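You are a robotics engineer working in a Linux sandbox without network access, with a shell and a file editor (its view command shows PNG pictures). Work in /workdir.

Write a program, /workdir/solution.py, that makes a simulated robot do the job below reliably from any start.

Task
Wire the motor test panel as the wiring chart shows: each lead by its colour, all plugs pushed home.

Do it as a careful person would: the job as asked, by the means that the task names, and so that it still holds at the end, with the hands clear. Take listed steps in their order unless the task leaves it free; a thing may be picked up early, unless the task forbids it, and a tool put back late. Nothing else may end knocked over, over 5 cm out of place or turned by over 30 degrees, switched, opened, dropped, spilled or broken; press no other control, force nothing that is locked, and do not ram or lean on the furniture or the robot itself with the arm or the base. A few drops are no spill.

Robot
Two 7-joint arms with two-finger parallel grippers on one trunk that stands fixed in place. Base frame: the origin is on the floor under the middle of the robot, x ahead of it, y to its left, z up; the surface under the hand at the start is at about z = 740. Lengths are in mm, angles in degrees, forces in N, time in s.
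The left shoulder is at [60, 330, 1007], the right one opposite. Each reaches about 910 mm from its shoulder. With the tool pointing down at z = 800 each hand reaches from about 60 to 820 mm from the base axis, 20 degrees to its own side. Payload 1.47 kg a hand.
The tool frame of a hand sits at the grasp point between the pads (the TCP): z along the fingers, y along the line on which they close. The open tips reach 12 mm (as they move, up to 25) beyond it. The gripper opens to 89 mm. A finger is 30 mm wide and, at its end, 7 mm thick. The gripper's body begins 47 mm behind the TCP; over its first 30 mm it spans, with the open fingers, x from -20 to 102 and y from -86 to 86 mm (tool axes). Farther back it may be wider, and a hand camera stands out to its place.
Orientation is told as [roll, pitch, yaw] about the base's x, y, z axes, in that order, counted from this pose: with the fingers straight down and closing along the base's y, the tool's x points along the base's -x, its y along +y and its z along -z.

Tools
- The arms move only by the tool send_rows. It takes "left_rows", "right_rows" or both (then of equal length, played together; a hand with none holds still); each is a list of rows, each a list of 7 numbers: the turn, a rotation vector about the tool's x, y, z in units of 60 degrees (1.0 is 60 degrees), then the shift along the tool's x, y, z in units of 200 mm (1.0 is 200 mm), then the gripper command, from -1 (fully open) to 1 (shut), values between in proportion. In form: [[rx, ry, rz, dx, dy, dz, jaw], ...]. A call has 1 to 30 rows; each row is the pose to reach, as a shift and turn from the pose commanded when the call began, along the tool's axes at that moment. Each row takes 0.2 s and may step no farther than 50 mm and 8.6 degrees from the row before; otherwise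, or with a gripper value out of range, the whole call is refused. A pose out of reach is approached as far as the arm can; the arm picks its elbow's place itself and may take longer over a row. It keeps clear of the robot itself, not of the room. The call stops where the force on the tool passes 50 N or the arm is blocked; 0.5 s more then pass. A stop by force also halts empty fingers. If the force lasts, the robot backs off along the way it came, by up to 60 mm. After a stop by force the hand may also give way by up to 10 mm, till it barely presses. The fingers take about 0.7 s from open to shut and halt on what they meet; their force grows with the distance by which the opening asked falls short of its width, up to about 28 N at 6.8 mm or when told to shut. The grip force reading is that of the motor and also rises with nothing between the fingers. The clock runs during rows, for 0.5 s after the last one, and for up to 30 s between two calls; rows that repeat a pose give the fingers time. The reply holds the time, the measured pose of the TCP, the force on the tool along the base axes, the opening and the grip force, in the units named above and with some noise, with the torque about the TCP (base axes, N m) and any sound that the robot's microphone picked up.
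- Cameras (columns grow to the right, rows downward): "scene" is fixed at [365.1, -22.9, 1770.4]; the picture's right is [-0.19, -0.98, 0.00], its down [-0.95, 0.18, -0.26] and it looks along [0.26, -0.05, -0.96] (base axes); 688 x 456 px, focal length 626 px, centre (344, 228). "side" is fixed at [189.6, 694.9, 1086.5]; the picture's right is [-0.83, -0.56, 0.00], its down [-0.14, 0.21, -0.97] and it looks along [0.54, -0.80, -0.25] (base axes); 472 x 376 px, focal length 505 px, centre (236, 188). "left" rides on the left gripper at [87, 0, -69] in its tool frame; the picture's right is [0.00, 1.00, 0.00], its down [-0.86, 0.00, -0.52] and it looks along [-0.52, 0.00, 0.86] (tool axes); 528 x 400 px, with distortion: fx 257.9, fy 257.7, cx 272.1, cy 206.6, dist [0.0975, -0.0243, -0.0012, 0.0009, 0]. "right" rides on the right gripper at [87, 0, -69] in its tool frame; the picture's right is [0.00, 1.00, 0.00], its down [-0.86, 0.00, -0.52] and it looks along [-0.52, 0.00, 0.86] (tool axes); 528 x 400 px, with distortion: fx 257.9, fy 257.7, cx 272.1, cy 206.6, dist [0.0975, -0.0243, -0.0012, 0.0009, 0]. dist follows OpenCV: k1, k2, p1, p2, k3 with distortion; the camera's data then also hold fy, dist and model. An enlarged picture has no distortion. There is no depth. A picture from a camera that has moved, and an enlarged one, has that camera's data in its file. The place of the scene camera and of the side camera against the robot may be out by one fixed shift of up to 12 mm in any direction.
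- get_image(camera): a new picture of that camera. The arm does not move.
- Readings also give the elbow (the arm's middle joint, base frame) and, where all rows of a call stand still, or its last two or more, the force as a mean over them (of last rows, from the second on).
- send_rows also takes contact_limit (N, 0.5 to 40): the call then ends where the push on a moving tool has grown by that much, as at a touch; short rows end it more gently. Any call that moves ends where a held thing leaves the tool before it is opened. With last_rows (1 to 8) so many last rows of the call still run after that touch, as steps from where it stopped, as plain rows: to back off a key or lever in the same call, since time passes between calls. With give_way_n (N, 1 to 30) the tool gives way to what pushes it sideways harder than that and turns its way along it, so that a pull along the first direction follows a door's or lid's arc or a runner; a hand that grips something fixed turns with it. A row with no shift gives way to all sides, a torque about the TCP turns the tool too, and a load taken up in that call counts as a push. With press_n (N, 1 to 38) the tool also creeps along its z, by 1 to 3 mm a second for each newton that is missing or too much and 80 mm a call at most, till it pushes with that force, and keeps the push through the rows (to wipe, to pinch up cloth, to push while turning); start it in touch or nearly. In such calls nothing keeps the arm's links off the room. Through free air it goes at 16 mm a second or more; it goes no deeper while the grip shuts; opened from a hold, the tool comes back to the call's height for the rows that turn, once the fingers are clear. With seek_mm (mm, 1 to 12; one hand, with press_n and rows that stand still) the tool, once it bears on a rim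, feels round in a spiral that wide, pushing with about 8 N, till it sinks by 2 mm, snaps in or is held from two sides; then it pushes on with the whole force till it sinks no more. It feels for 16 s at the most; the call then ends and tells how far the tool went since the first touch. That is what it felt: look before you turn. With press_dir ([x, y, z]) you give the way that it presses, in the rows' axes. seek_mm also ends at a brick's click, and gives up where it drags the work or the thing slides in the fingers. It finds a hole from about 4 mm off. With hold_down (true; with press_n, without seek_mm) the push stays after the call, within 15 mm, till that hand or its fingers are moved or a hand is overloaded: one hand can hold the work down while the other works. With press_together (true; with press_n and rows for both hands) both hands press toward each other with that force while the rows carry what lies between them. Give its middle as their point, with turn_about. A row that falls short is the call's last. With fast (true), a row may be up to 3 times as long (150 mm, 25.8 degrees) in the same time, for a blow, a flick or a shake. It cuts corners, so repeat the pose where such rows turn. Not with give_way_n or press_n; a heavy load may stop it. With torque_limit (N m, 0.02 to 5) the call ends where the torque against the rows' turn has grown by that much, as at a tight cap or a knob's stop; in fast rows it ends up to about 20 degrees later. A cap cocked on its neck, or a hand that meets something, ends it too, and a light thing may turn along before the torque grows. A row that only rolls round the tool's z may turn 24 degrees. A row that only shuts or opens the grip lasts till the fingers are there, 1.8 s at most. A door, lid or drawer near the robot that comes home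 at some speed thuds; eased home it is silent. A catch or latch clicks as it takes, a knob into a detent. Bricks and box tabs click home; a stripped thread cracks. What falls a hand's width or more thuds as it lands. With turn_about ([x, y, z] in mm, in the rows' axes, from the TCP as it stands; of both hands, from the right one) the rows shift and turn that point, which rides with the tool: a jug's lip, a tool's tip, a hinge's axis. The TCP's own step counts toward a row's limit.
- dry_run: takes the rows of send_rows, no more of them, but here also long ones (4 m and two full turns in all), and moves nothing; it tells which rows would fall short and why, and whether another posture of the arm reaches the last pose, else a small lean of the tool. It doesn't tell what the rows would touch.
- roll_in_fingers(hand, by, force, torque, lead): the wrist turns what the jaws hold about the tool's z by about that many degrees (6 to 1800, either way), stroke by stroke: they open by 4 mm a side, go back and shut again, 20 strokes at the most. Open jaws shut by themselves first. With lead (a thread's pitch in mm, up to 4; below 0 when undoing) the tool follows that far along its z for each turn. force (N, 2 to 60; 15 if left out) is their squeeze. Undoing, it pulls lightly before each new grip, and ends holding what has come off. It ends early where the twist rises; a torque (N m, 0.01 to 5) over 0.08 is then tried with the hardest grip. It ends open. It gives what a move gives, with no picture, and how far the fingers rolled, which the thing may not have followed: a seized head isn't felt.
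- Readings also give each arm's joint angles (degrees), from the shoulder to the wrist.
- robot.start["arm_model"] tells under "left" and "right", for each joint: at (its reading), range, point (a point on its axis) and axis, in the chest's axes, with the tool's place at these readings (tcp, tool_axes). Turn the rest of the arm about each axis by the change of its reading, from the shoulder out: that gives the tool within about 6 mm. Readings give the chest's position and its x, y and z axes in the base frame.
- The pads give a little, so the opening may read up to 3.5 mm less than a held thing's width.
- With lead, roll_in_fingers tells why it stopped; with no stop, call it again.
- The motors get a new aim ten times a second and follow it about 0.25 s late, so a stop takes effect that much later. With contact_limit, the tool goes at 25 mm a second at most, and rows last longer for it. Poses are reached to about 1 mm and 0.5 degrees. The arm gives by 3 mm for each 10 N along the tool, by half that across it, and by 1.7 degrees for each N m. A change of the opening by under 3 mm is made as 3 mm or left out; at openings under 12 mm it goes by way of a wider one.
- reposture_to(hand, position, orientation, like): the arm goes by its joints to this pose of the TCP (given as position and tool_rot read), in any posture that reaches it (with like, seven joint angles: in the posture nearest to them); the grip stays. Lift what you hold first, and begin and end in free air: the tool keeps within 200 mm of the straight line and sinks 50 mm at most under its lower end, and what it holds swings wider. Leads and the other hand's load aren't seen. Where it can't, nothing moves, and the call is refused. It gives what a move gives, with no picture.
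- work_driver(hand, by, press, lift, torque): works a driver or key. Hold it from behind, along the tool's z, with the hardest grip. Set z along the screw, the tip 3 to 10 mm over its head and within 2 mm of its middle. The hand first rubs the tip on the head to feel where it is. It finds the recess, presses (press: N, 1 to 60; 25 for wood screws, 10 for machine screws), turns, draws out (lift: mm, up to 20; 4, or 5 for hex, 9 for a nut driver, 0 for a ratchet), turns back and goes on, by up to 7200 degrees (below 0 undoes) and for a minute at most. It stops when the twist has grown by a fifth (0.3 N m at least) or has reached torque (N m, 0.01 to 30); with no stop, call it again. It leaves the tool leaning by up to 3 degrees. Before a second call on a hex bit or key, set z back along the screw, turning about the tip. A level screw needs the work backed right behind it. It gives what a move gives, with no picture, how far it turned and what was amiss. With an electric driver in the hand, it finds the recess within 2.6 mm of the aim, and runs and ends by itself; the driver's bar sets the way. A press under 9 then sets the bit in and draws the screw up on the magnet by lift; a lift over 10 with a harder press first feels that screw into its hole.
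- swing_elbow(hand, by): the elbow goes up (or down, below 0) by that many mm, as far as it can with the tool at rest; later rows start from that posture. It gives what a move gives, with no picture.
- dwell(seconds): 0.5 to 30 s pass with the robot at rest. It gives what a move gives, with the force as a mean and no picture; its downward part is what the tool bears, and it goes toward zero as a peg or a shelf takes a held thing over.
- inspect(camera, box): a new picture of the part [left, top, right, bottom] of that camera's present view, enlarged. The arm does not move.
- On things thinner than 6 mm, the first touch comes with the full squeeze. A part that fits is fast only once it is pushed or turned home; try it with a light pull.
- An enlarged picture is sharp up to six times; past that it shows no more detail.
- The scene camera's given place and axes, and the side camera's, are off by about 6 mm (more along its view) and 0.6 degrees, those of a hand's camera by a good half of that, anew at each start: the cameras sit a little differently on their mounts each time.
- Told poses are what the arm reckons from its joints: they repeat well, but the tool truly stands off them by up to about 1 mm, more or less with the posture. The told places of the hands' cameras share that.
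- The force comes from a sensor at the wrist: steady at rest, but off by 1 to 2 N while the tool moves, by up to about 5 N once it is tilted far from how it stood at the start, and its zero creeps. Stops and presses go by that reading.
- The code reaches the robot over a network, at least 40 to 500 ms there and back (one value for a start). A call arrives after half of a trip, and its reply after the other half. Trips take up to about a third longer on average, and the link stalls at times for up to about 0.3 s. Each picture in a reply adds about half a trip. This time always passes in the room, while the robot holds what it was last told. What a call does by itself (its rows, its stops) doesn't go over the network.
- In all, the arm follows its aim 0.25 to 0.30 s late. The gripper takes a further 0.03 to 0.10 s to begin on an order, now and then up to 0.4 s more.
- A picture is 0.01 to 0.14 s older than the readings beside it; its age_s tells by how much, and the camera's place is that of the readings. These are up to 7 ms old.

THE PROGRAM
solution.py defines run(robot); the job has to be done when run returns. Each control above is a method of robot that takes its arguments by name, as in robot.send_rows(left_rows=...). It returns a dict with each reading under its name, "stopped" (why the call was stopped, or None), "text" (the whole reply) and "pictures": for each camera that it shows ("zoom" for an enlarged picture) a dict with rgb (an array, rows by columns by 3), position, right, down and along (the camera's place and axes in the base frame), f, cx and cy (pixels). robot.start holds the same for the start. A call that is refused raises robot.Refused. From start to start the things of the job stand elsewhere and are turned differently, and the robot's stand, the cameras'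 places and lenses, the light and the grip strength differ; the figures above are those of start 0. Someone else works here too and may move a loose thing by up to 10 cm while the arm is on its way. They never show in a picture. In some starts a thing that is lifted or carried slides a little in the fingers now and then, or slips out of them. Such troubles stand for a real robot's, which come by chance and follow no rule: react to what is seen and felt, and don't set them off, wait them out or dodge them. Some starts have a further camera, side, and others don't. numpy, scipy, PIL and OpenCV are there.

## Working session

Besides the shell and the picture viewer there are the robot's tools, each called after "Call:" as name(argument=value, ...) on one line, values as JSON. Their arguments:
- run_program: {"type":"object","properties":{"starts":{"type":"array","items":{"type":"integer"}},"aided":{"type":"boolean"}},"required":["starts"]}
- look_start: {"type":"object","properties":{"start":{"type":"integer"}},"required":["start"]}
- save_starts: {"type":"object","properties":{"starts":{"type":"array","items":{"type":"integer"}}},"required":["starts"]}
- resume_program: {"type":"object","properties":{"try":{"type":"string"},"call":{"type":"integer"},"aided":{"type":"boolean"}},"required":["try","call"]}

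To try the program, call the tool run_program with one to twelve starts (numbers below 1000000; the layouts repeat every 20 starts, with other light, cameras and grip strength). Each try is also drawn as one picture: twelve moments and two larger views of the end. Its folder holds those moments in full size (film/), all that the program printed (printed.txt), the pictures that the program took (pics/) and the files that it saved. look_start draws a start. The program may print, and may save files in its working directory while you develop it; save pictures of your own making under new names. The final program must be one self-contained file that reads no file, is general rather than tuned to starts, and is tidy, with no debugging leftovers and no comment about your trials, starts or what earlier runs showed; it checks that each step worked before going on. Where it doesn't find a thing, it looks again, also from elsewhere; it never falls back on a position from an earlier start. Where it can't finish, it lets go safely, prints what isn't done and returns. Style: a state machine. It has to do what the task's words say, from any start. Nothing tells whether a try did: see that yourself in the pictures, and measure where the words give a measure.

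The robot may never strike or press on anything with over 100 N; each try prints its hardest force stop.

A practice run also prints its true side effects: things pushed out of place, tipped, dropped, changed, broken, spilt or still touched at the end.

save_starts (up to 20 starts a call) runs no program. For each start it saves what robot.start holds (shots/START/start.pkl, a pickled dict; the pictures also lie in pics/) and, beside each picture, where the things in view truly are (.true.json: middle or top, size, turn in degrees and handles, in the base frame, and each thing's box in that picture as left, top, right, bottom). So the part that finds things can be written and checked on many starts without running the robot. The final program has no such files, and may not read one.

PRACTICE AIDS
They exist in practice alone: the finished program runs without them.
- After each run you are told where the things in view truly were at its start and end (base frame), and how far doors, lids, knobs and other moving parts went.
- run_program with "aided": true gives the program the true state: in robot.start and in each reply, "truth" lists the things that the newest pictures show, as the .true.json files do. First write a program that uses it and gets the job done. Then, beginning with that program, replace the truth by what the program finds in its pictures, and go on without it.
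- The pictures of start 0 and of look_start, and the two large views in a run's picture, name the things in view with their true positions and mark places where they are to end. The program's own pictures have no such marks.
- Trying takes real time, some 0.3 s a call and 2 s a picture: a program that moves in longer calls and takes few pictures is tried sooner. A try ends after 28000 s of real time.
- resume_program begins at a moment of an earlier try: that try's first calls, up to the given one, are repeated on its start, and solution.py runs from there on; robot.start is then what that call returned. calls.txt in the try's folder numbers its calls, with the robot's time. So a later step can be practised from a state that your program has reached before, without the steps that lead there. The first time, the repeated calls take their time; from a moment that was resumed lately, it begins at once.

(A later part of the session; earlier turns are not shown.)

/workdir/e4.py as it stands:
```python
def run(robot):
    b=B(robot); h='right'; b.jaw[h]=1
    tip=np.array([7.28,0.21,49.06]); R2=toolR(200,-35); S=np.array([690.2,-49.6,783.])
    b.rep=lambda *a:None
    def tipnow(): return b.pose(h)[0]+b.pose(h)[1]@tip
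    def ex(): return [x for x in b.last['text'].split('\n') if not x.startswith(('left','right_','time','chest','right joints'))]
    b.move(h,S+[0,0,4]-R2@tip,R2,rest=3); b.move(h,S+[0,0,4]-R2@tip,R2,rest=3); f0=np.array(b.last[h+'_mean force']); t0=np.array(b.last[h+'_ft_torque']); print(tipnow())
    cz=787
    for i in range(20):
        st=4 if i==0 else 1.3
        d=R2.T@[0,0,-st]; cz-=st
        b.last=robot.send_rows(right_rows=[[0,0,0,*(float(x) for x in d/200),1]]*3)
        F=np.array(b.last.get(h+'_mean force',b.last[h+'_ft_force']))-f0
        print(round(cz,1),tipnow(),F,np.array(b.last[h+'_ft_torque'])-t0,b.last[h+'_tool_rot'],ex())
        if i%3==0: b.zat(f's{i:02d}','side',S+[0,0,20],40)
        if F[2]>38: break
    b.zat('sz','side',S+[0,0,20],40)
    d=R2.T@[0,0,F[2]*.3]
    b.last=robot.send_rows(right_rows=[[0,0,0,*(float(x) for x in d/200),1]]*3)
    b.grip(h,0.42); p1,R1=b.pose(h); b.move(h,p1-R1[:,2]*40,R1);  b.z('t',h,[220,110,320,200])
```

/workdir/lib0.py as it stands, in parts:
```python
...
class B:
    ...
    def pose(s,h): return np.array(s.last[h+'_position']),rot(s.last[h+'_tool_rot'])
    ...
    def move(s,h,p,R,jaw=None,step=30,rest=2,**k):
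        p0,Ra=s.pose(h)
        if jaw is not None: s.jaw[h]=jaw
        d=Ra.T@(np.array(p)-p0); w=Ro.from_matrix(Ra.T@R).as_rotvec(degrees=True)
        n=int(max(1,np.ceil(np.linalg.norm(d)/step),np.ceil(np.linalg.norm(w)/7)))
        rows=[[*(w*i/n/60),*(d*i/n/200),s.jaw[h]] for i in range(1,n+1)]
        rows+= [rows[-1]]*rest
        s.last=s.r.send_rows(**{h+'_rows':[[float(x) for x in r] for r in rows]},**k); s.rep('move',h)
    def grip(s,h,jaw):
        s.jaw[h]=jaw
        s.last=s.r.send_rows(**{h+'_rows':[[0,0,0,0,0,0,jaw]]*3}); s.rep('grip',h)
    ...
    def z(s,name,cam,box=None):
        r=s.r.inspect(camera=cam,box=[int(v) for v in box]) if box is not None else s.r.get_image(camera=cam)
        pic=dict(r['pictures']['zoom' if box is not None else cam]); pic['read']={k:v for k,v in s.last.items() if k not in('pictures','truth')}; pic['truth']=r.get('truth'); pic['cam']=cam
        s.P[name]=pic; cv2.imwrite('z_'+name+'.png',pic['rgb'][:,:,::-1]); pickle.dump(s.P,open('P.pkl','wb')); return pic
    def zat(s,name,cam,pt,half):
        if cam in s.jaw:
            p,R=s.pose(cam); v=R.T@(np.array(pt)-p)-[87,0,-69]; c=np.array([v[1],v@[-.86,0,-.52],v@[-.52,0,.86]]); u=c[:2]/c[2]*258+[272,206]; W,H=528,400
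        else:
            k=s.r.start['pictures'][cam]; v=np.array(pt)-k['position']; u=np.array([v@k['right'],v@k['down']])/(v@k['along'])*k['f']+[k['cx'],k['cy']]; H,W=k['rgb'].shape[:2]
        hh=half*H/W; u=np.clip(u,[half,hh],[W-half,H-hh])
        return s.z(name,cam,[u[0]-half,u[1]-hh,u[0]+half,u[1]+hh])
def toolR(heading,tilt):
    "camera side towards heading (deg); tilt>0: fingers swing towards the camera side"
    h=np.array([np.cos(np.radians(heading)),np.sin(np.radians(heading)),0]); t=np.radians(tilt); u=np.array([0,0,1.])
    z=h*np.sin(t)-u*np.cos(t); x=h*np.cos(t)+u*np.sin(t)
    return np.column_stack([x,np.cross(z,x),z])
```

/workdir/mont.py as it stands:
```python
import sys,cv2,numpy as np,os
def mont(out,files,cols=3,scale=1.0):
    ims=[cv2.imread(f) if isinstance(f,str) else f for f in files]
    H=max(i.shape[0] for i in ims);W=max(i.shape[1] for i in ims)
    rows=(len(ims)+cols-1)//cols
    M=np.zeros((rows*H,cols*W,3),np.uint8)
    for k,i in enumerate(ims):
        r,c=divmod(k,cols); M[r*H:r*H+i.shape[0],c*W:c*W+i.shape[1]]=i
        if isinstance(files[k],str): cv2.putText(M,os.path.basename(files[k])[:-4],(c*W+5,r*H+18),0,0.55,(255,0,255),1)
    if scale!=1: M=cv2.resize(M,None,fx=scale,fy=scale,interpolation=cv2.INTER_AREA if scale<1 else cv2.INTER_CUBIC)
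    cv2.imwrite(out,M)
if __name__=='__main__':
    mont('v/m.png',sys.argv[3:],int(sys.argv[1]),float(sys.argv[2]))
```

View /workdir/v/m.png

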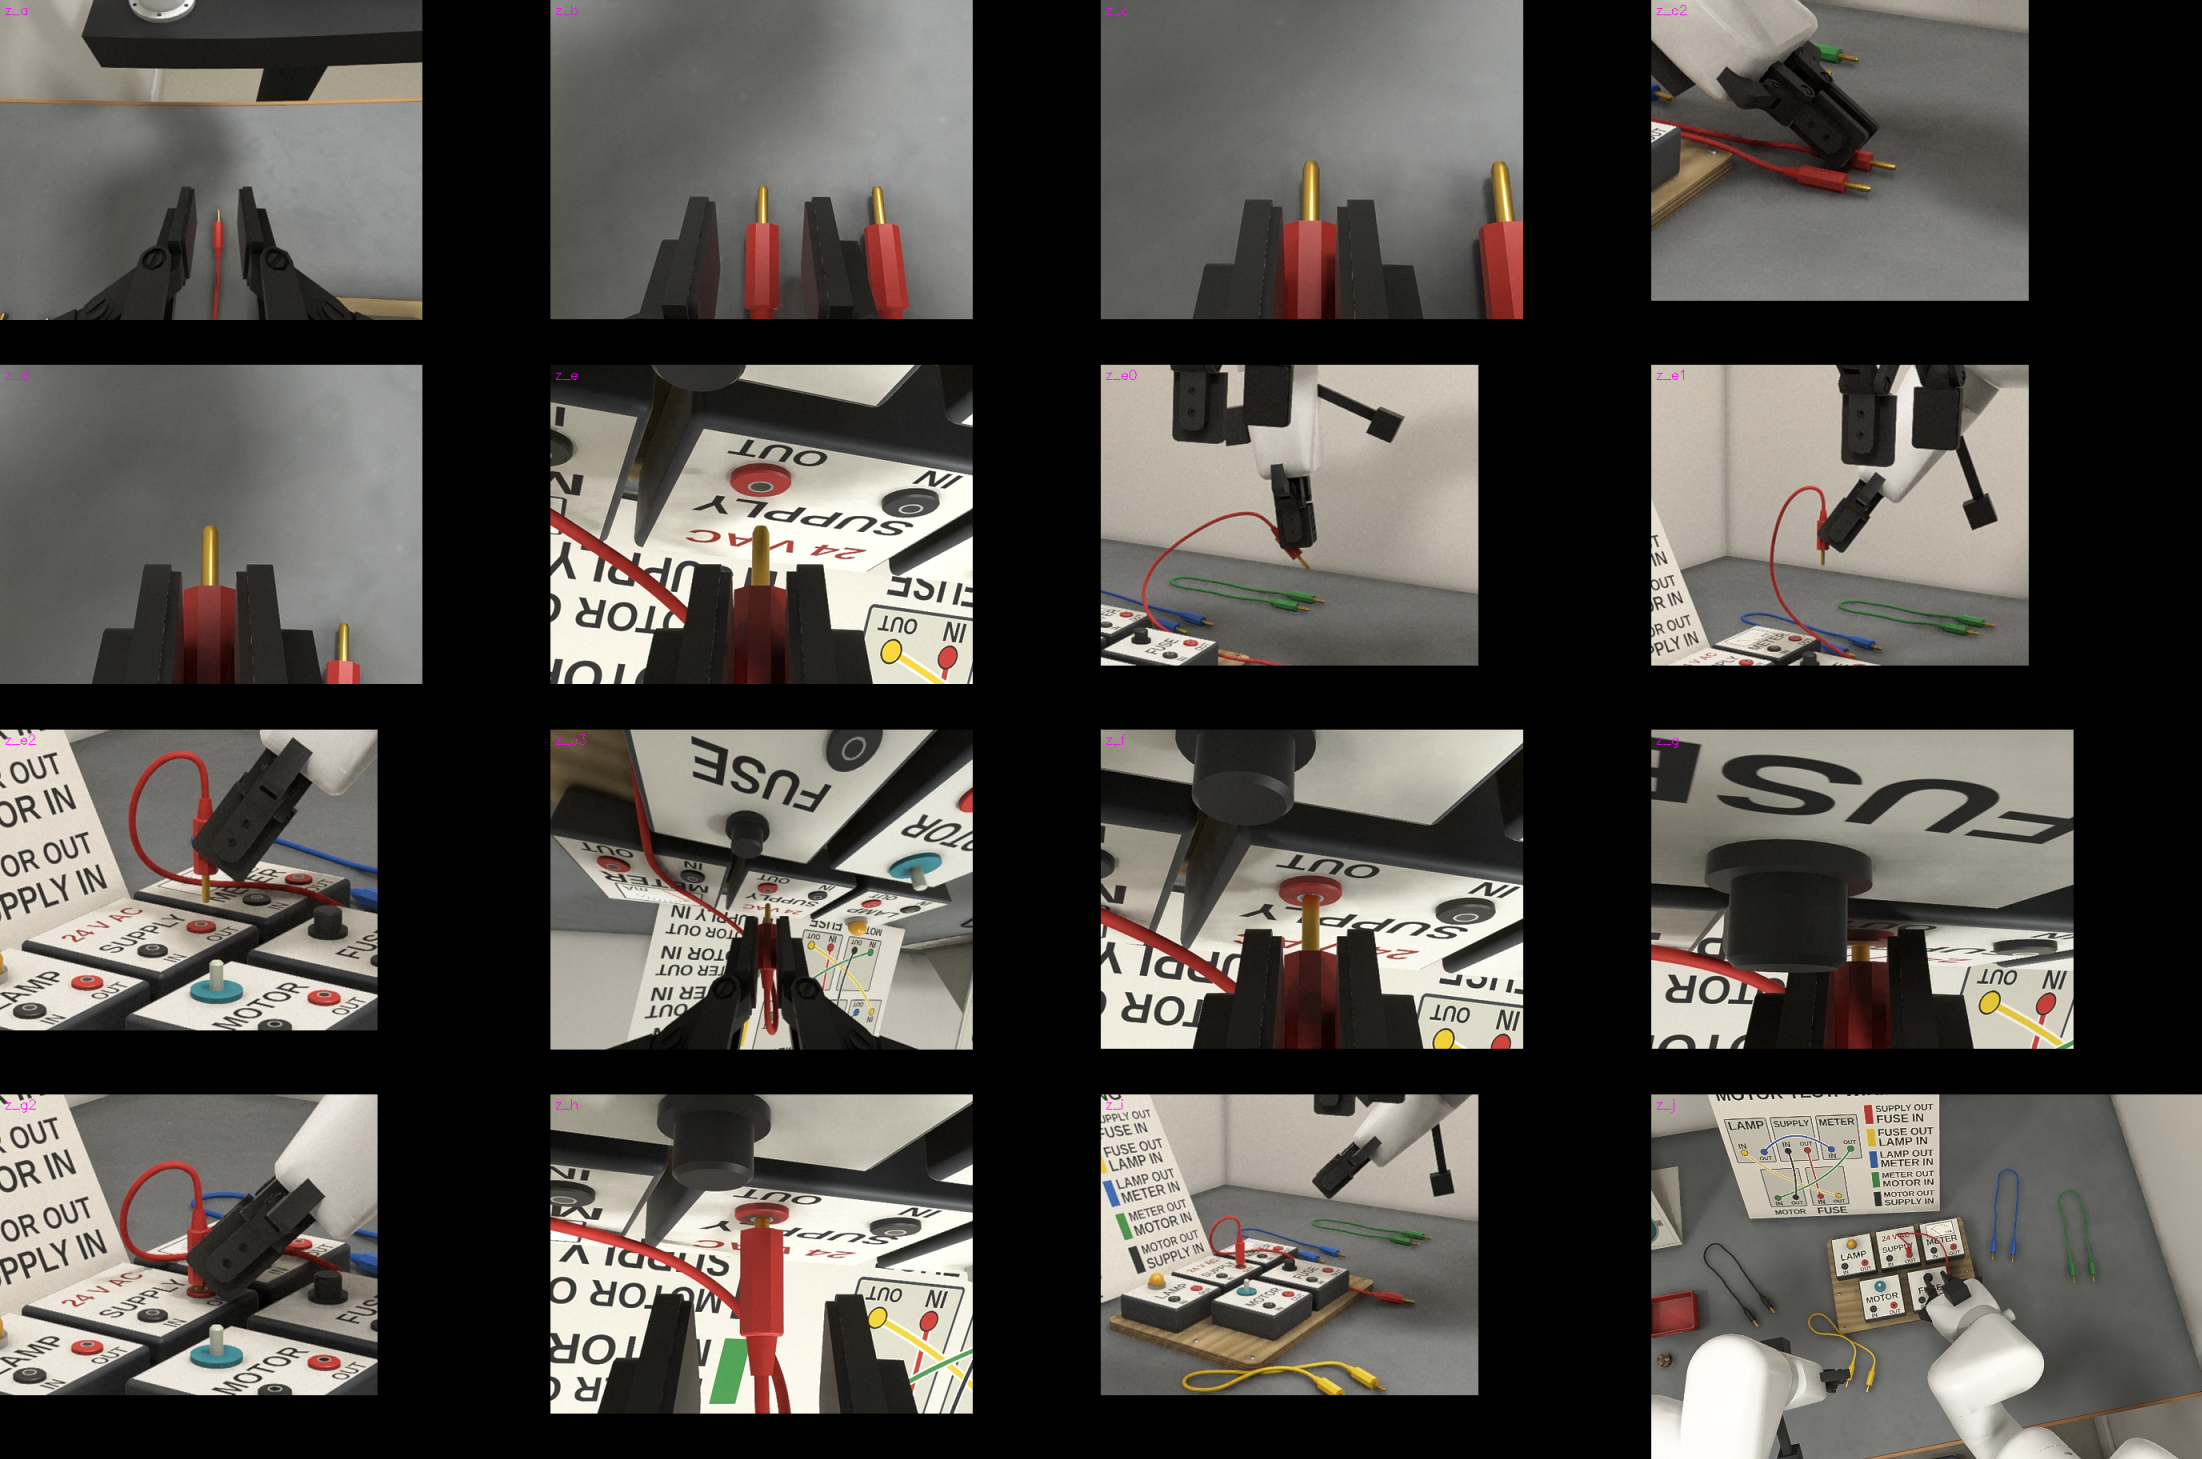

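```bash
cd /workdir; sed -i "s/k=s.r.start\['pictures'\]\[cam\];/k=s.r.start['pictures'].get(cam) or s.r.get_image(camera=cam)['pictures'][cam];/" lib0.py; cat lib0.py e4.py > solution.py; rm v/m.png
```

```text
(no output)
```

Call:
resume_program(try="runs/004_start0", call=18)

```text
start 0: the program ran to its end; ended at 62 s after 42 calls; force stops 0; side effects: none; picture: runs/007_start0/film.png
truly, at the start (base frame, mm): red lead middle [609.0, -195.0, 750.0]; red plug middle [498.0, -177.0, 746.0], turned -90.0 degrees; red plug middle [498.0, -220.0, 746.0], turned -90.0 degrees; yellow lead middle [553.0, 120.0, 743.0]; yellow plug middle [474.0, 112.0, 746.0], turned -114.0 degrees; yellow plug middle [456.0, 73.0, 746.0], turned -114.0 degrees; blue lead middle [785.0, -288.0, 743.0]; blue plug middle [684.0, -234.0, 746.0], turned -107.0 degrees; blue plug middle [671.0, -275.0, 746.0], turned -107.0 degrees; green lead middle [710.0, -423.0, 743.0]; green plug middle [601.0, -389.0, 746.0], turned -96.0 degrees; green plug middle [596.0, -432.0, 746.0], turned -96.0 degrees; black lead middle [738.0, 336.0, 743.0]; black plug middle [630.0, 299.0, 746.0], turned -60.0 degrees; black plug middle [651.0, 262.0, 746.0], turned -60.0 degrees
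truly, at the end (base frame, mm): red lead middle [671.0, -92.0, 791.0]; red plug middle [517.0, -143.0, 748.0], turned 112.0 degrees; red plug middle [691.0, -50.0, 802.0], turned -48.0 degrees; yellow lead middle [553.0, 120.0, 743.0]; yellow plug middle [474.0, 112.0, 746.0], turned -114.0 degrees; yellow plug middle [456.0, 73.0, 746.0], turned -114.0 degrees; blue lead middle [785.0, -288.0, 743.0]; blue plug middle [684.0, -234.0, 746.0], turned -107.0 degrees; blue plug middle [671.0, -275.0, 746.0], turned -107.0 degrees; green lead middle [710.0, -423.0, 743.0]; green plug middle [601.0, -389.0, 746.0], turned -96.0 degrees; green plug middle [596.0, -432.0, 746.0], turned -96.0 degrees; black lead middle [738.0, 336.0, 743.0]; black plug middle [630.0, 299.0, 746.0], turned -60.0 degrees; black plug middle [651.0, 262.0, 746.0], turned -60.0 degrees; wiring chart middle [915.0, 59.0, 873.0], turned -98.0 degrees
[690.22 -49.15 786.58]
783 [690.42 -49.35 783.18] [ 0.06  0.46 -0.04] [-0.06  0.01 -0.04] [0.1, -35.1, 19.9] []
781.7 [690.14 -49.78 781.38] [-0.45 -0.23  0.59] [-0.05  0.04 -0.01] [0.1, -35.1, 19.8] []
780.4 [690.21 -49.76 781.11] [-0.56 -0.15  1.74] [-0.06 -0.02 -0.04] [0.1, -35.2, 19.8] []
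779.1 [690.08 -49.63 780.55] [-0.66 -0.1   3.43] [-0.05  0.01 -0.03] [0.1, -35.3, 19.8] []
777.8 [690.17 -49.49 779.95] [-1.5  -0.2   4.67] [-0.06  0.   -0.03] [0.1, -35.3, 19.9] []
776.5 [690.17 -49.49 779.85] [-1.9  -0.29  5.34] [-0.06 -0.02 -0.03] [0.1, -35.3, 19.9] []
775.2 [690.85 -49.61 779.35] [-2.41 -0.5   6.33] [-0.04  0.02 -0.01] [-0.3, -35.3, 20.2] []
773.9 [691.12 -49.48 779.09] [-2.67 -0.59  7.38] [-0.05  0.02 -0.02] [-0.3, -35.4, 20.2] []
772.6 [691.62 -49.23 778.53] [-3.19 -0.61  8.45] [-0.03 -0.02 -0.02] [-0.4, -35.5, 20.2] []
771.3 [692.24 -49.05 778.35] [-2.68 -0.07  9.14] [-0.03 -0.08 -0.03] [-0.4, -35.8, 20.2] []
770.0 [692.21 -48.77 778.15] [-2.8  -0.02 10.2 ] [-0.02 -0.11 -0.05] [-0.3, -35.8, 20.2] []
768.7 [692.02 -48.91 775.45] [-1.67  0.17  8.25] [-0.06 -0.09 -0.06] [-0.3, -35.8, 20.1] []
767.4 [691.98 -48.85 775.39] [-3.11 -0.47 10.46] [ 0.   -0.15 -0.05] [-0.3, -35.9, 20.2] []
766.1 [692.08 -48.95 775.29] [-6.04 -1.07 12.69] [-0.03 -0.13 -0.05] [-0.3, -35.9, 20.2] []
764.8 [692.09 -48.88 775.29] [-7.9  -2.35 14.45] [-0.03 -0.12 -0.05] [-0.3, -35.9, 20.1] []
763.5 [692.22 -48.89 775.37] [-7.73 -1.47 15.48] [-0.01 -0.13 -0.04] [-0.3, -36.1, 20.2] []
762.2 [692.38 -48.78 775.35] [-10.54  -2.92  18.23] [-0.02 -0.21 -0.05] [-0.3, -36.3, 20.1] []
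760.9 [692.35 -48.75 775.29] [-11.69  -3.08  19.69] [ 0.01 -0.25 -0.04] [-0.3, -36.4, 20.1] []
759.6 [692.53 -48.73 775.23] [-12.59  -3.26  20.87] [ 0.01 -0.26 -0.05] [-0.3, -36.5, 20.1] []
758.3 [692.7  -48.9  774.67] [-13.02  -3.35  21.94] [ 0.02 -0.29 -0.05] [-0.3, -36.6, 20.1] []
```

```bash
cd /workdir; R=$(ls -d runs/* | tail -1); python3 mont.py 5 0.6 $(ls -tr $R/z_*.png | sort)
```

```text
(no output)
```

View /workdir/v/m.png

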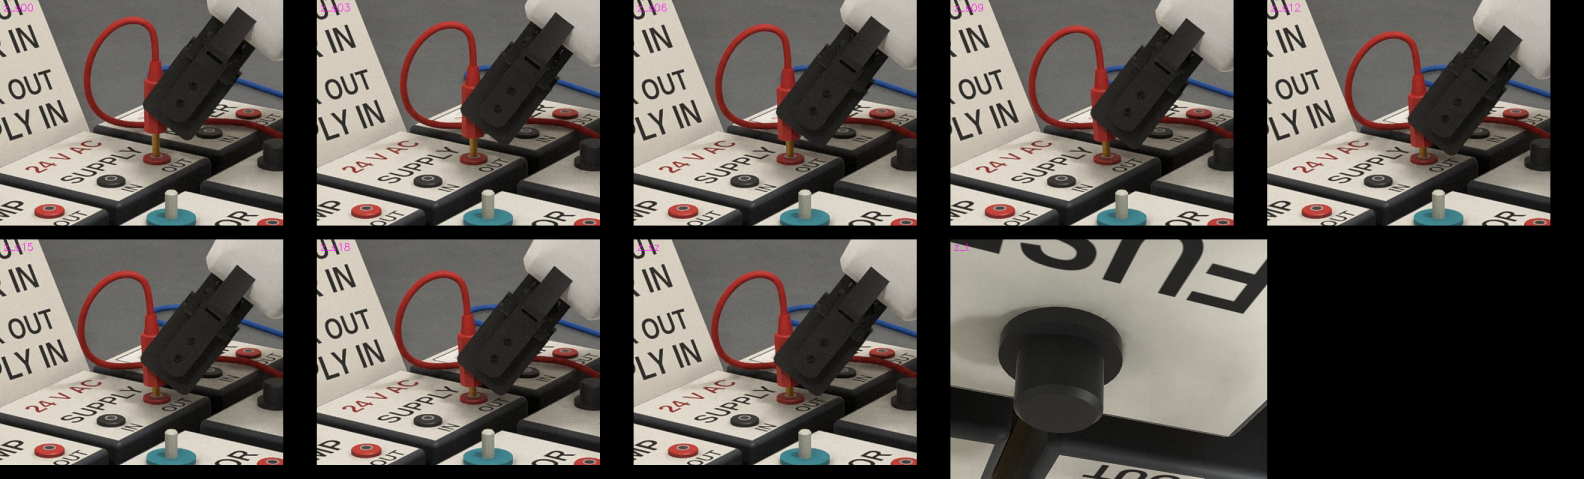

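```bash
cd /workdir; cat > e4.py <<'E'
def run(robot):
    b=B(robot); h='right'; b.jaw[h]=1
    tip=np.array([7.28,0.21,49.06]); R2=toolR(200,-35); S=np.array([690.2,-49.6,783.])
    b.rep=lambda *a:None
    def tipnow(): return b.pose(h)[0]+b.pose(h)[1]@tip
    def ex(): return [x for x in b.last['text'].split('\n') if not x.startswith(('left','right_','time','chest','right joints'))]
    b.move(h,S+[0,0,4]-R2@tip,R2,rest=3); b.move(h,S+[0,0,4]-R2@tip,R2,rest=3); f0=np.array(b.last[h+'_mean force']); t0=np.array(b.last[h+'_ft_torque']); print(tipnow())
    cmd=np.array([0,0,787.]); F=np.zeros(3)
    for i in range(26):
        st=np.array([0,0,-4. if i==0 else -1.8]); st[:2]=F[:2]*0.3
        d=R2.T@st; cmd+=st
        b.last=robot.send_rows(right_rows=[[0,0,0,*(float(x) for x in d/200),1]]*3)
        F=np.array(b.last.get(h+'_mean force',b.last[h+'_ft_force']))-f0
        print(cmd,tipnow(),F,np.array(b.last[h+'_ft_torque'])-t0,b.last[h+'_tool_rot'],ex())
        if i%4==0: b.zat(f's{i:02d}','side',S+[0,0,20],40)
        if F[2]>36: break
    b.zat('sz','side',S+[0,0,20],40)
    d=R2.T@(np.array([0,0,tipnow()[2]])-cmd)
    b.last=robot.send_rows(right_rows=[[0,0,0,*(float(x) for x in d/200),1]]*3)
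    b.grip(h,0.42); p1,R1=b.pose(h); b.move(h,p1-R1[:,2]*40,R1);  b.zat('t',h,S+[0,0,15],50)
E
cat lib0.py e4.py > solution.py
```

```text
(no output)
```

Call:
resume_program(try="runs/004_start0", call=18)

```text
start 0: the program ran to its end; ended at 69 s after 48 calls; force stops 0; side effects: none; picture: runs/008_start0/film.png
truly, at the start (base frame, mm): red lead middle [609.0, -195.0, 750.0]; red plug middle [498.0, -177.0, 746.0], turned -90.0 degrees; red plug middle [498.0, -220.0, 746.0], turned -90.0 degrees; yellow lead middle [553.0, 120.0, 743.0]; yellow plug middle [474.0, 112.0, 746.0], turned -114.0 degrees; yellow plug middle [456.0, 73.0, 746.0], turned -114.0 degrees; blue lead middle [785.0, -288.0, 743.0]; blue plug middle [684.0, -234.0, 746.0], turned -107.0 degrees; blue plug middle [671.0, -275.0, 746.0], turned -107.0 degrees; green lead middle [710.0, -423.0, 743.0]; green plug middle [601.0, -389.0, 746.0], turned -96.0 degrees; green plug middle [596.0, -432.0, 746.0], turned -96.0 degrees; black lead middle [738.0, 336.0, 743.0]; black plug middle [630.0, 299.0, 746.0], turned -60.0 degrees; black plug middle [651.0, 262.0, 746.0], turned -60.0 degrees
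truly, at the end (base frame, mm): red lead middle [671.0, -93.0, 790.0]; red plug middle [517.0, -142.0, 747.0], turned 111.0 degrees; red plug middle [690.0, -51.0, 796.0], turned -48.0 degrees; yellow lead middle [553.0, 120.0, 743.0]; yellow plug middle [474.0, 112.0, 746.0], turned -114.0 degrees; yellow plug middle [456.0, 73.0, 746.0], turned -114.0 degrees; blue lead middle [785.0, -288.0, 743.0]; blue plug middle [684.0, -234.0, 746.0], turned -107.0 degrees; blue plug middle [671.0, -275.0, 746.0], turned -107.0 degrees; green lead middle [710.0, -423.0, 743.0]; green plug middle [601.0, -389.0, 746.0], turned -96.0 degrees; green plug middle [596.0, -432.0, 746.0], turned -96.0 degrees; black lead middle [738.0, 336.0, 743.0]; black plug middle [630.0, 299.0, 746.0], turned -60.0 degrees; black plug middle [651.0, 262.0, 746.0], turned -60.0 degrees; wiring chart middle [915.0, 59.0, 873.0], turned -98.0 degrees
[]
[  0.04   0.22 777.6 ] [690.28 -49.62 780.06] [-1.19 -0.09  4.28] [0.02 0.04 0.02] [-0.1, -34.8, 19.8] []
[ -0.31   0.19 775.8 ] [690.15 -49.8  779.3 ] [-2.21 -0.33  6.08] [0.03 0.03 0.01] [-0.1, -34.9, 19.8] []
[ -0.98   0.09 774.  ] [690.1  -49.64 778.98] [-1.28 -0.56  7.69] [0.02 0.02 0.01] [-0.1, -35.1, 19.8] []
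[ -1.36  -0.08 772.2 ] [690.2  -49.84 775.78] [0.95 0.6  5.25] [0.06 0.   0.04] [-0.1, -35.1, 19.8] []
[ -1.08   0.1  770.4 ] [690.2  -49.74 774.88] [-0.71 -0.63  6.64] [0.02 0.   0.01] [-0.1, -35.1, 19.8] []
[ -1.29  -0.09 768.6 ] [690.14 -49.74 774.71] [-1.15 -0.24  7.96] [ 0.08 -0.03  0.04] [0.0, -35.2, 19.8] []
[ -1.63  -0.16 766.8 ] [690.21 -49.71 774.45] [-2.38 -0.18 10.02] [ 0.08 -0.02  0.03] [0.0, -35.3, 19.8] []
[ -2.35  -0.21 765.  ] [690.19 -49.74 774.23] [-1.32 -0.25 10.76] [ 0.08 -0.11  0.02] [-0.1, -35.5, 19.8] []
[ -2.74  -0.29 763.2 ] [690.55 -49.63 774.01] [-2.25 -0.82 13.29] [ 0.06 -0.11  0.01] [-0.1, -35.7, 19.7] []
[ -3.42  -0.53 761.4 ] [690.49 -49.57 773.79] [-1.12 -1.18 14.5 ] [ 0.09 -0.15  0.03] [-0.1, -35.9, 19.7] []
[ -3.76  -0.89 759.6 ] [690.51 -49.54 773.37] [-1.71 -0.34 16.2 ] [ 0.15 -0.18  0.05] [0.0, -36.1, 19.7] []
[ -4.27  -0.99 757.8 ] [690.55 -49.49 773.15] [-1.26 -0.18 17.05] [ 0.18 -0.29  0.04] [0.0, -36.3, 19.7] []
[ -4.65  -1.04 756.  ] [690.95 -49.44 772.79] [-1.8  -0.47 19.18] [ 0.19 -0.27  0.06] [-0.1, -36.4, 19.7] []
[ -5.19  -1.19 754.2 ] [691.01 -49.43 772.57] [-1.14 -0.81 20.52] [ 0.18 -0.33  0.04] [-0.1, -36.6, 19.6] []
[ -5.53  -1.43 752.4 ] [690.89 -49.29 768.17] [ 1.08  0.48 17.44] [ 0.15 -0.36 -0.01] [-0.1, -36.6, 19.7] ['heard: snap']
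[ -5.2   -1.28 750.6 ] [690.89 -49.29 768.17] [-0.57  0.1  19.56] [ 0.15 -0.35 -0.01] [-0.1, -36.6, 19.7] []
[ -5.38  -1.25 748.8 ] [690.88 -49.31 768.11] [-2.21 -0.35 22.32] [ 0.15 -0.38  0.  ] [-0.1, -36.7, 19.6] []
[ -6.04  -1.36 747.  ] [691.07 -49.25 768.04] [-2.51 -0.13 24.67] [ 0.19 -0.47  0.  ] [0.0, -37.0, 19.6] []
[ -6.79  -1.4  745.2 ] [691.17 -49.3  767.78] [-1.18  0.07 25.33] [ 0.18 -0.46 -0.02] [-0.1, -37.1, 19.6] []
[ -7.15  -1.38 743.4 ] [691.24 -49.28 767.82] [-2.82 -0.33 28.47] [ 0.14 -0.43 -0.03] [-0.1, -37.2, 19.6] []
[ -7.99  -1.48 741.6 ] [691.14 -49.28 767.82] [-2.15 -0.1  30.86] [ 0.11 -0.35  0.01] [-0.1, -37.2, 19.6] []
[ -8.64  -1.51 739.8 ] [691.21 -49.25 767.76] [-1.12 -0.06 32.85] [ 0.07 -0.29  0.01] [-0.1, -37.3, 19.6] []
[ -8.97  -1.52 738.  ] [691.21 -49.25 767.76] [-2.   -0.25 34.72] [ 0.05 -0.27  0.01] [-0.1, -37.3, 19.6] []
```

```bash
cd /workdir; R=$(ls -d runs/* | tail -1); python3 mont.py 5 0.6 $(ls -tr $R/z_*.png | sort)
```

```text
(no output)
```

View /workdir/v/m.png

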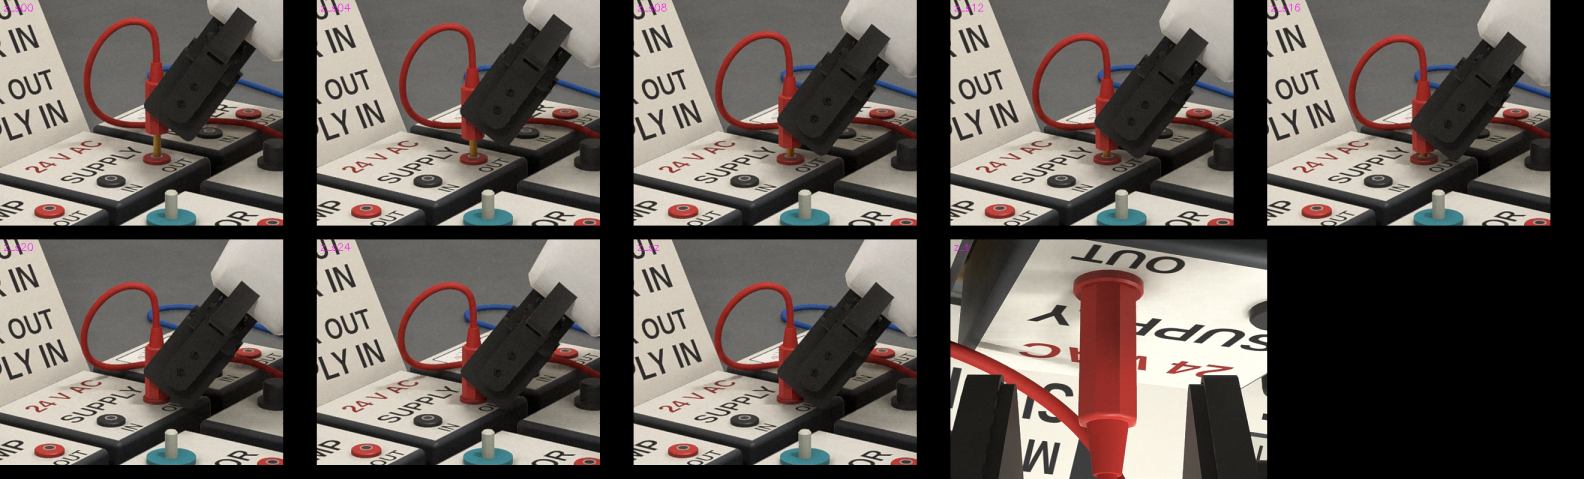

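```bash
cd /workdir; cat > e5.py <<'E'
def run(robot):
    b=B(robot); h='right'; b.jaw[h]=1
    tip=np.array([7.28,0.21,49.06]); R2=toolR(200,-35); S=np.array([690.2,-49.6,783.]); at=[.574,0,.819]
    b.rep=lambda *a:None
    def tipnow(): return b.pose(h)[0]+b.pose(h)[1]@tip
    def ex(): return [x[:70] for x in b.last['text'].split('\n') if not x.startswith(('left','right_','time','chest','right joints'))]
    b.z('a',h,[224,180,320,252]); b.z('a2',h,[172,170,372,400])
    for d in [(1.5,0),(-1.5,0),(0,1.5),(0,-1.5),(2.5,0),(-2.5,0),(0,-2.5)]:
        b.move(h,S+[*d,4]-R2@tip,R2,rest=3); f0=np.array(b.last[h+'_mean force']); F=np.zeros(3); print('funnel',d,tipnow())
        tot=np.zeros(3)
        for i in range(5):
            st=np.array([0,0,-5. if i==0 else -np.clip((6-F[2])*.7,0,3)]); st[:2]=F[:2]*0.3; tot+=st
            b.last=robot.send_rows(right_rows=[[0,0,0,*(float(x) for x in R2.T@st/200),1]]*3)
            F=np.array(b.last.get(h+'_mean force',b.last[h+'_ft_force']))-f0; print('    ',tipnow()-S,F)
        b.last=robot.send_rows(right_rows=[[0,0,0,*(float(x) for x in R2.T@[0,0,-tot[2]+1]/200),1]]*3)
    for d in [(3,0),(-3,0),(0,3),(2,-3)]:
        b.move(h,S+[*d,4]-R2@tip,R2,rest=3); t=b.last['time']
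        b.last=robot.send_rows(right_rows=[[0,0,0,0,0,0,1]]*3,press_n=6,seek_mm=5,press_dir=at,turn_about=[float(x) for x in tip])
        print('seek',d,b.last['time']-t,tipnow()-S,b.last[h+'_tool_rot'],np.array(b.last[h+'_ft_force'])-f0,ex())
        p,R=b.pose(h); b.move(h,p+[0,0,16],R)
    b.z('b',h,[224,180,320,252])
E
cat lib0.py e5.py > solution.py
```

```text
(no output)
```

Call:
resume_program(try="runs/004_start0", call=18)

```text
start 0: the program ran to its end; ended at 175 s after 64 calls; force stops 0; side effects: red patch lead in is still touched; picture: runs/009_start0/film.png
truly, at the start (base frame, mm): red lead middle [609.0, -195.0, 750.0]; red plug middle [498.0, -177.0, 746.0], turned -90.0 degrees; red plug middle [498.0, -220.0, 746.0], turned -90.0 degrees; yellow lead middle [553.0, 120.0, 743.0]; yellow plug middle [474.0, 112.0, 746.0], turned -114.0 degrees; yellow plug middle [456.0, 73.0, 746.0], turned -114.0 degrees; blue lead middle [785.0, -288.0, 743.0]; blue plug middle [684.0, -234.0, 746.0], turned -107.0 degrees; blue plug middle [671.0, -275.0, 746.0], turned -107.0 degrees; green lead middle [710.0, -423.0, 743.0]; green plug middle [601.0, -389.0, 746.0], turned -96.0 degrees; green plug middle [596.0, -432.0, 746.0], turned -96.0 degrees; black lead middle [738.0, 336.0, 743.0]; black plug middle [630.0, 299.0, 746.0], turned -60.0 degrees; black plug middle [651.0, 262.0, 746.0], turned -60.0 degrees
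truly, at the end (base frame, mm): red lead middle [662.0, -94.0, 794.0]; red plug middle [517.0, -143.0, 748.0], turned 112.0 degrees; red plug middle [701.0, -49.0, 811.0], turned -57.0 degrees; yellow lead middle [553.0, 120.0, 743.0]; yellow plug middle [474.0, 112.0, 746.0], turned -114.0 degrees; yellow plug middle [456.0, 73.0, 746.0], turned -114.0 degrees; blue lead middle [785.0, -288.0, 743.0]; blue plug middle [684.0, -234.0, 746.0], turned -107.0 degrees; blue plug middle [671.0, -275.0, 746.0], turned -107.0 degrees; green lead middle [710.0, -423.0, 743.0]; green plug middle [601.0, -389.0, 746.0], turned -96.0 degrees; green plug middle [596.0, -432.0, 746.0], turned -96.0 degrees; black lead middle [738.0, 336.0, 743.0]; black plug middle [630.0, 299.0, 746.0], turned -60.0 degrees; black plug middle [651.0, 262.0, 746.0], turned -60.0 degrees; wiring chart middle [915.0, 59.0, 873.0], turned -98.0 degrees
funnel (1.5, 0) [691.49 -48.95 787.75]
     [1.46 0.53 0.55] [-1.39 -0.31  2.09]
     [1.4  0.49 0.43] [-1.97 -0.55  5.17]
     [1.47 0.51 0.37] [-2.62 -0.71  6.54]
     [ 0.42  0.3  -3.11] [0.93 0.97 1.62]
     [ 0.5   0.29 -3.37] [-1.37  0.5   4.84]
funnel (-1.5, 0) [688.99 -49.37 787.16]
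     [-0.76  0.22  0.08] [1.26 0.24 1.02]
     [-0.14 -0.06 -3.12] [ 1.33 -0.56  2.68]
     [ 0.04  0.02 -3.42] [-0.2  -0.74  5.25]
     [ 0.04  0.02 -3.42] [-0.86 -0.7   5.43]
     [-0.08  0.01 -3.48] [ 0.69 -0.58  5.31]
funnel (0, 1.5) [690.67 -47.62 786.71]
     [0.9  2.08 1.39] [-1.36 -0.6   2.81]
     [1.07 2.1  1.43] [-3.1  -1.07  5.82]
     [1.02 2.09 1.37] [-0.67 -0.05  5.88]
     [1.12 2.09 1.37] [-0.57 -0.09  5.84]
     [0.99 2.12 1.41] [1.16 0.28 4.99]
funnel (0, -1.5) [689.87 -51.   787.34]
     [-0.39 -0.79  0.08] [-0.9   0.23  1.37]
     [-0.36 -0.79  0.05] [-1.62  0.97  4.47]
     [-0.84 -0.31 -3.41] [-0.13  1.58  2.62]
     [-0.96 -0.22 -3.57] [-2.14  0.89  6.05]
     [-1.03 -0.34 -3.61] [-2.01  0.93  5.96]
funnel (2.5, 0) [692.97 -49.32 787.81]
     [2.58 1.01 1.29] [-0.13  0.4   2.34]
     [2.56 1.04 1.33] [-2.51 -0.28  6.65]
     [2.56 1.04 1.23] [-2.42 -0.21  6.68]
     [2.6  0.99 1.31] [0.42 1.06 5.14]
     [2.62 1.06 1.31] [-1.05 -0.15  6.85]
funnel (-2.5, 0) [687.48 -49.3  787.22]
     [-2.48  0.25  0.3 ] [-0.62 -0.74  2.55]
     [-2.7  -0.47 -0.22] [-1.   -1.32  5.13]
     [-3.19 -1.13 -3.14] [ 0.4  -1.75  2.26]
     [-3.24 -1.06 -3.6 ] [-2.39 -2.48  5.98]
     [-3.19 -1.01 -3.52] [ 0.52 -1.21  4.35]
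funnel (0, -2.5) [691.1  -52.04 787.21]
     [ 1.06 -2.27  1.15] [-1.33 -0.63  3.17]
     [ 1.19 -2.23  1.17] [-1.08 -0.93  5.21]
     [ 1.16 -2.3   1.11] [0.02 0.06 4.68]
     [ 1.13 -2.22  1.11] [-0.83 -0.13  5.97]
     [ 1.13 -2.22  1.11] [-0.76 -0.1   5.96]
seek (3, 0) 18.200000000000003 [ 1.33 -4.36 -4.69] [-0.3, -35.7, 18.7] [ 1.79 -1.78  5.72] ['the right tool went since the first touch: [-3.6, -4.2, -2.9]']
seek (-3, 0) 17.89999999999999 [ -1.54  -4.36 -12.27] [0.0, -36.0, 21.6] [2.69 0.92 5.22] ['the right tool went since the first touch: [-0.2, -6.0, -7.9]']
seek (0, 3) 18.400000000000006 [  4.23  -1.22 -15.59] [0.1, -35.7, 20.1] [2.19 2.32 5.82] ['the right tool went since the first touch: [3.4, -5.4, -3.4]']
seek (2, -3) 18.69999999999999 [  4.76   2.51 -16.12] [0.3, -35.1, 19.9] [-4.01  2.02  7.32] ['the right tool went since the first touch: [2.3, 5.1, 0.0]']
```

```bash
cd /workdir; R=$(ls -d runs/* | tail -1); head -20 $R/printed.txt; python3 mont.py 3 1 $(ls -tr $R/z_*.png | sort)
```

```text
funnel (1.5, 0) [691.49 -48.95 787.75]
     [1.46 0.53 0.55] [-1.39 -0.31  2.09]
     [1.4  0.49 0.43] [-1.97 -0.55  5.17]
     [1.47 0.51 0.37] [-2.62 -0.71  6.54]
     [ 0.42  0.3  -3.11] [0.93 0.97 1.62]
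     [ 0.5   0.29 -3.37] [-1.37  0.5   4.84]
funnel (-1.5, 0) [688.99 -49.37 787.16]
     [-0.76  0.22  0.08] [1.26 0.24 1.02]
     [-0.14 -0.06 -3.12] [ 1.33 -0.56  2.68]
     [ 0.04  0.02 -3.42] [-0.2  -0.74  5.25]
     [ 0.04  0.02 -3.42] [-0.86 -0.7   5.43]
     [-0.08  0.01 -3.48] [ 0.69 -0.58  5.31]
funnel (0, 1.5) [690.67 -47.62 786.71]
     [0.9  2.08 1.39] [-1.36 -0.6   2.81]
     [1.07 2.1  1.43] [-3.1  -1.07  5.82]
     [1.02 2.09 1.37] [-0.67 -0.05  5.88]
     [1.12 2.09 1.37] [-0.57 -0.09  5.84]
     [0.99 2.12 1.41] [1.16 0.28 4.99]
funnel (0, -1.5) [689.87 -51.   787.34]
     [-0.39 -0.79  0.08] [-0.9   0.23  1.37]
```

View /workdir/v/m.png

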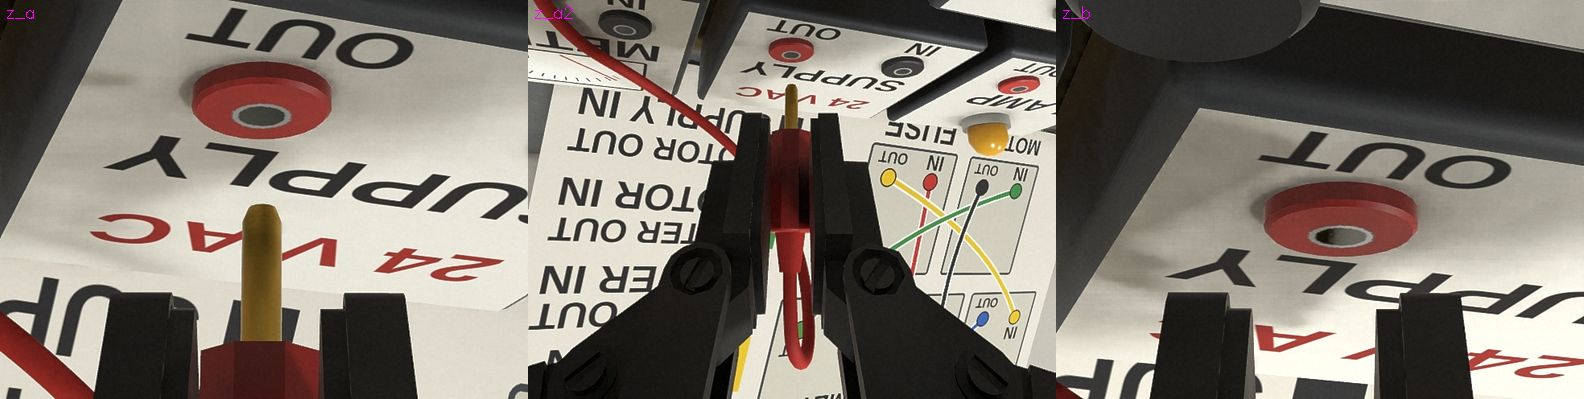

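```bash
cd /workdir; cat > t4.py <<'E'
import pickle,numpy as np,cv2
from mont import mont
def proj(k,X):
    v=X-k['position']; d=v@k['along']; x=v@k['right']/d; y=v@k['down']/d
    if 'dist' in k:
        k1,k2,p1,p2,_=k['dist']; r=np.minimum(x*x+y*y,2.5); g=1+k1*r+k2*r*r; x,y=x*g,y*g
    u=np.stack([x*k['f']+k['cx'],y*k['f']+k['cy']],-1); u[d<1]=-9; return u
def ortho(k,z,x0,x1,y0,y1,s):
    xs=np.arange(x1,x0,-s);ys=np.arange(y1,y0,-s)
    X=np.stack(np.broadcast_arrays(xs[:,None],ys[None],z),-1).astype(float)
    u=proj(k,X).astype(np.float32); return cv2.remap(k['rgb'],u[...,0],u[...,1],cv2.INTER_LINEAR)[:,:,::-1].copy()
if __name__=='__main__':
  ims=[]
  for i in range(20):
    s=pickle.load(open(f'shots/{i}/start.pkl','rb')); P=s['pictures']
    im=ortho(P['scene'],740,100,1150,-800,800,4)
    for c in('right','left'):
        o=ortho(P[c],740,100,1150,-800,800,4); m=im.sum(2)==0; im[m]=o[m]
    for x in range(200,1150,200): r=int((1150-x)/4); cv2.line(im,(0,r),(400,r),(0,160,0),1)
    for y in range(-600,800,200): r=int((800-y)/4); cv2.line(im,(r,0),(r,400),(0,160,0) if y else (0,0,255),1)
    cv2.putText(im,str(i),(5,20),0,.7,(255,0,255),2); ims.append(im)
  mont('v/m.png',ims,4)
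E
python3 t4.py
```

```text
(no output)
```

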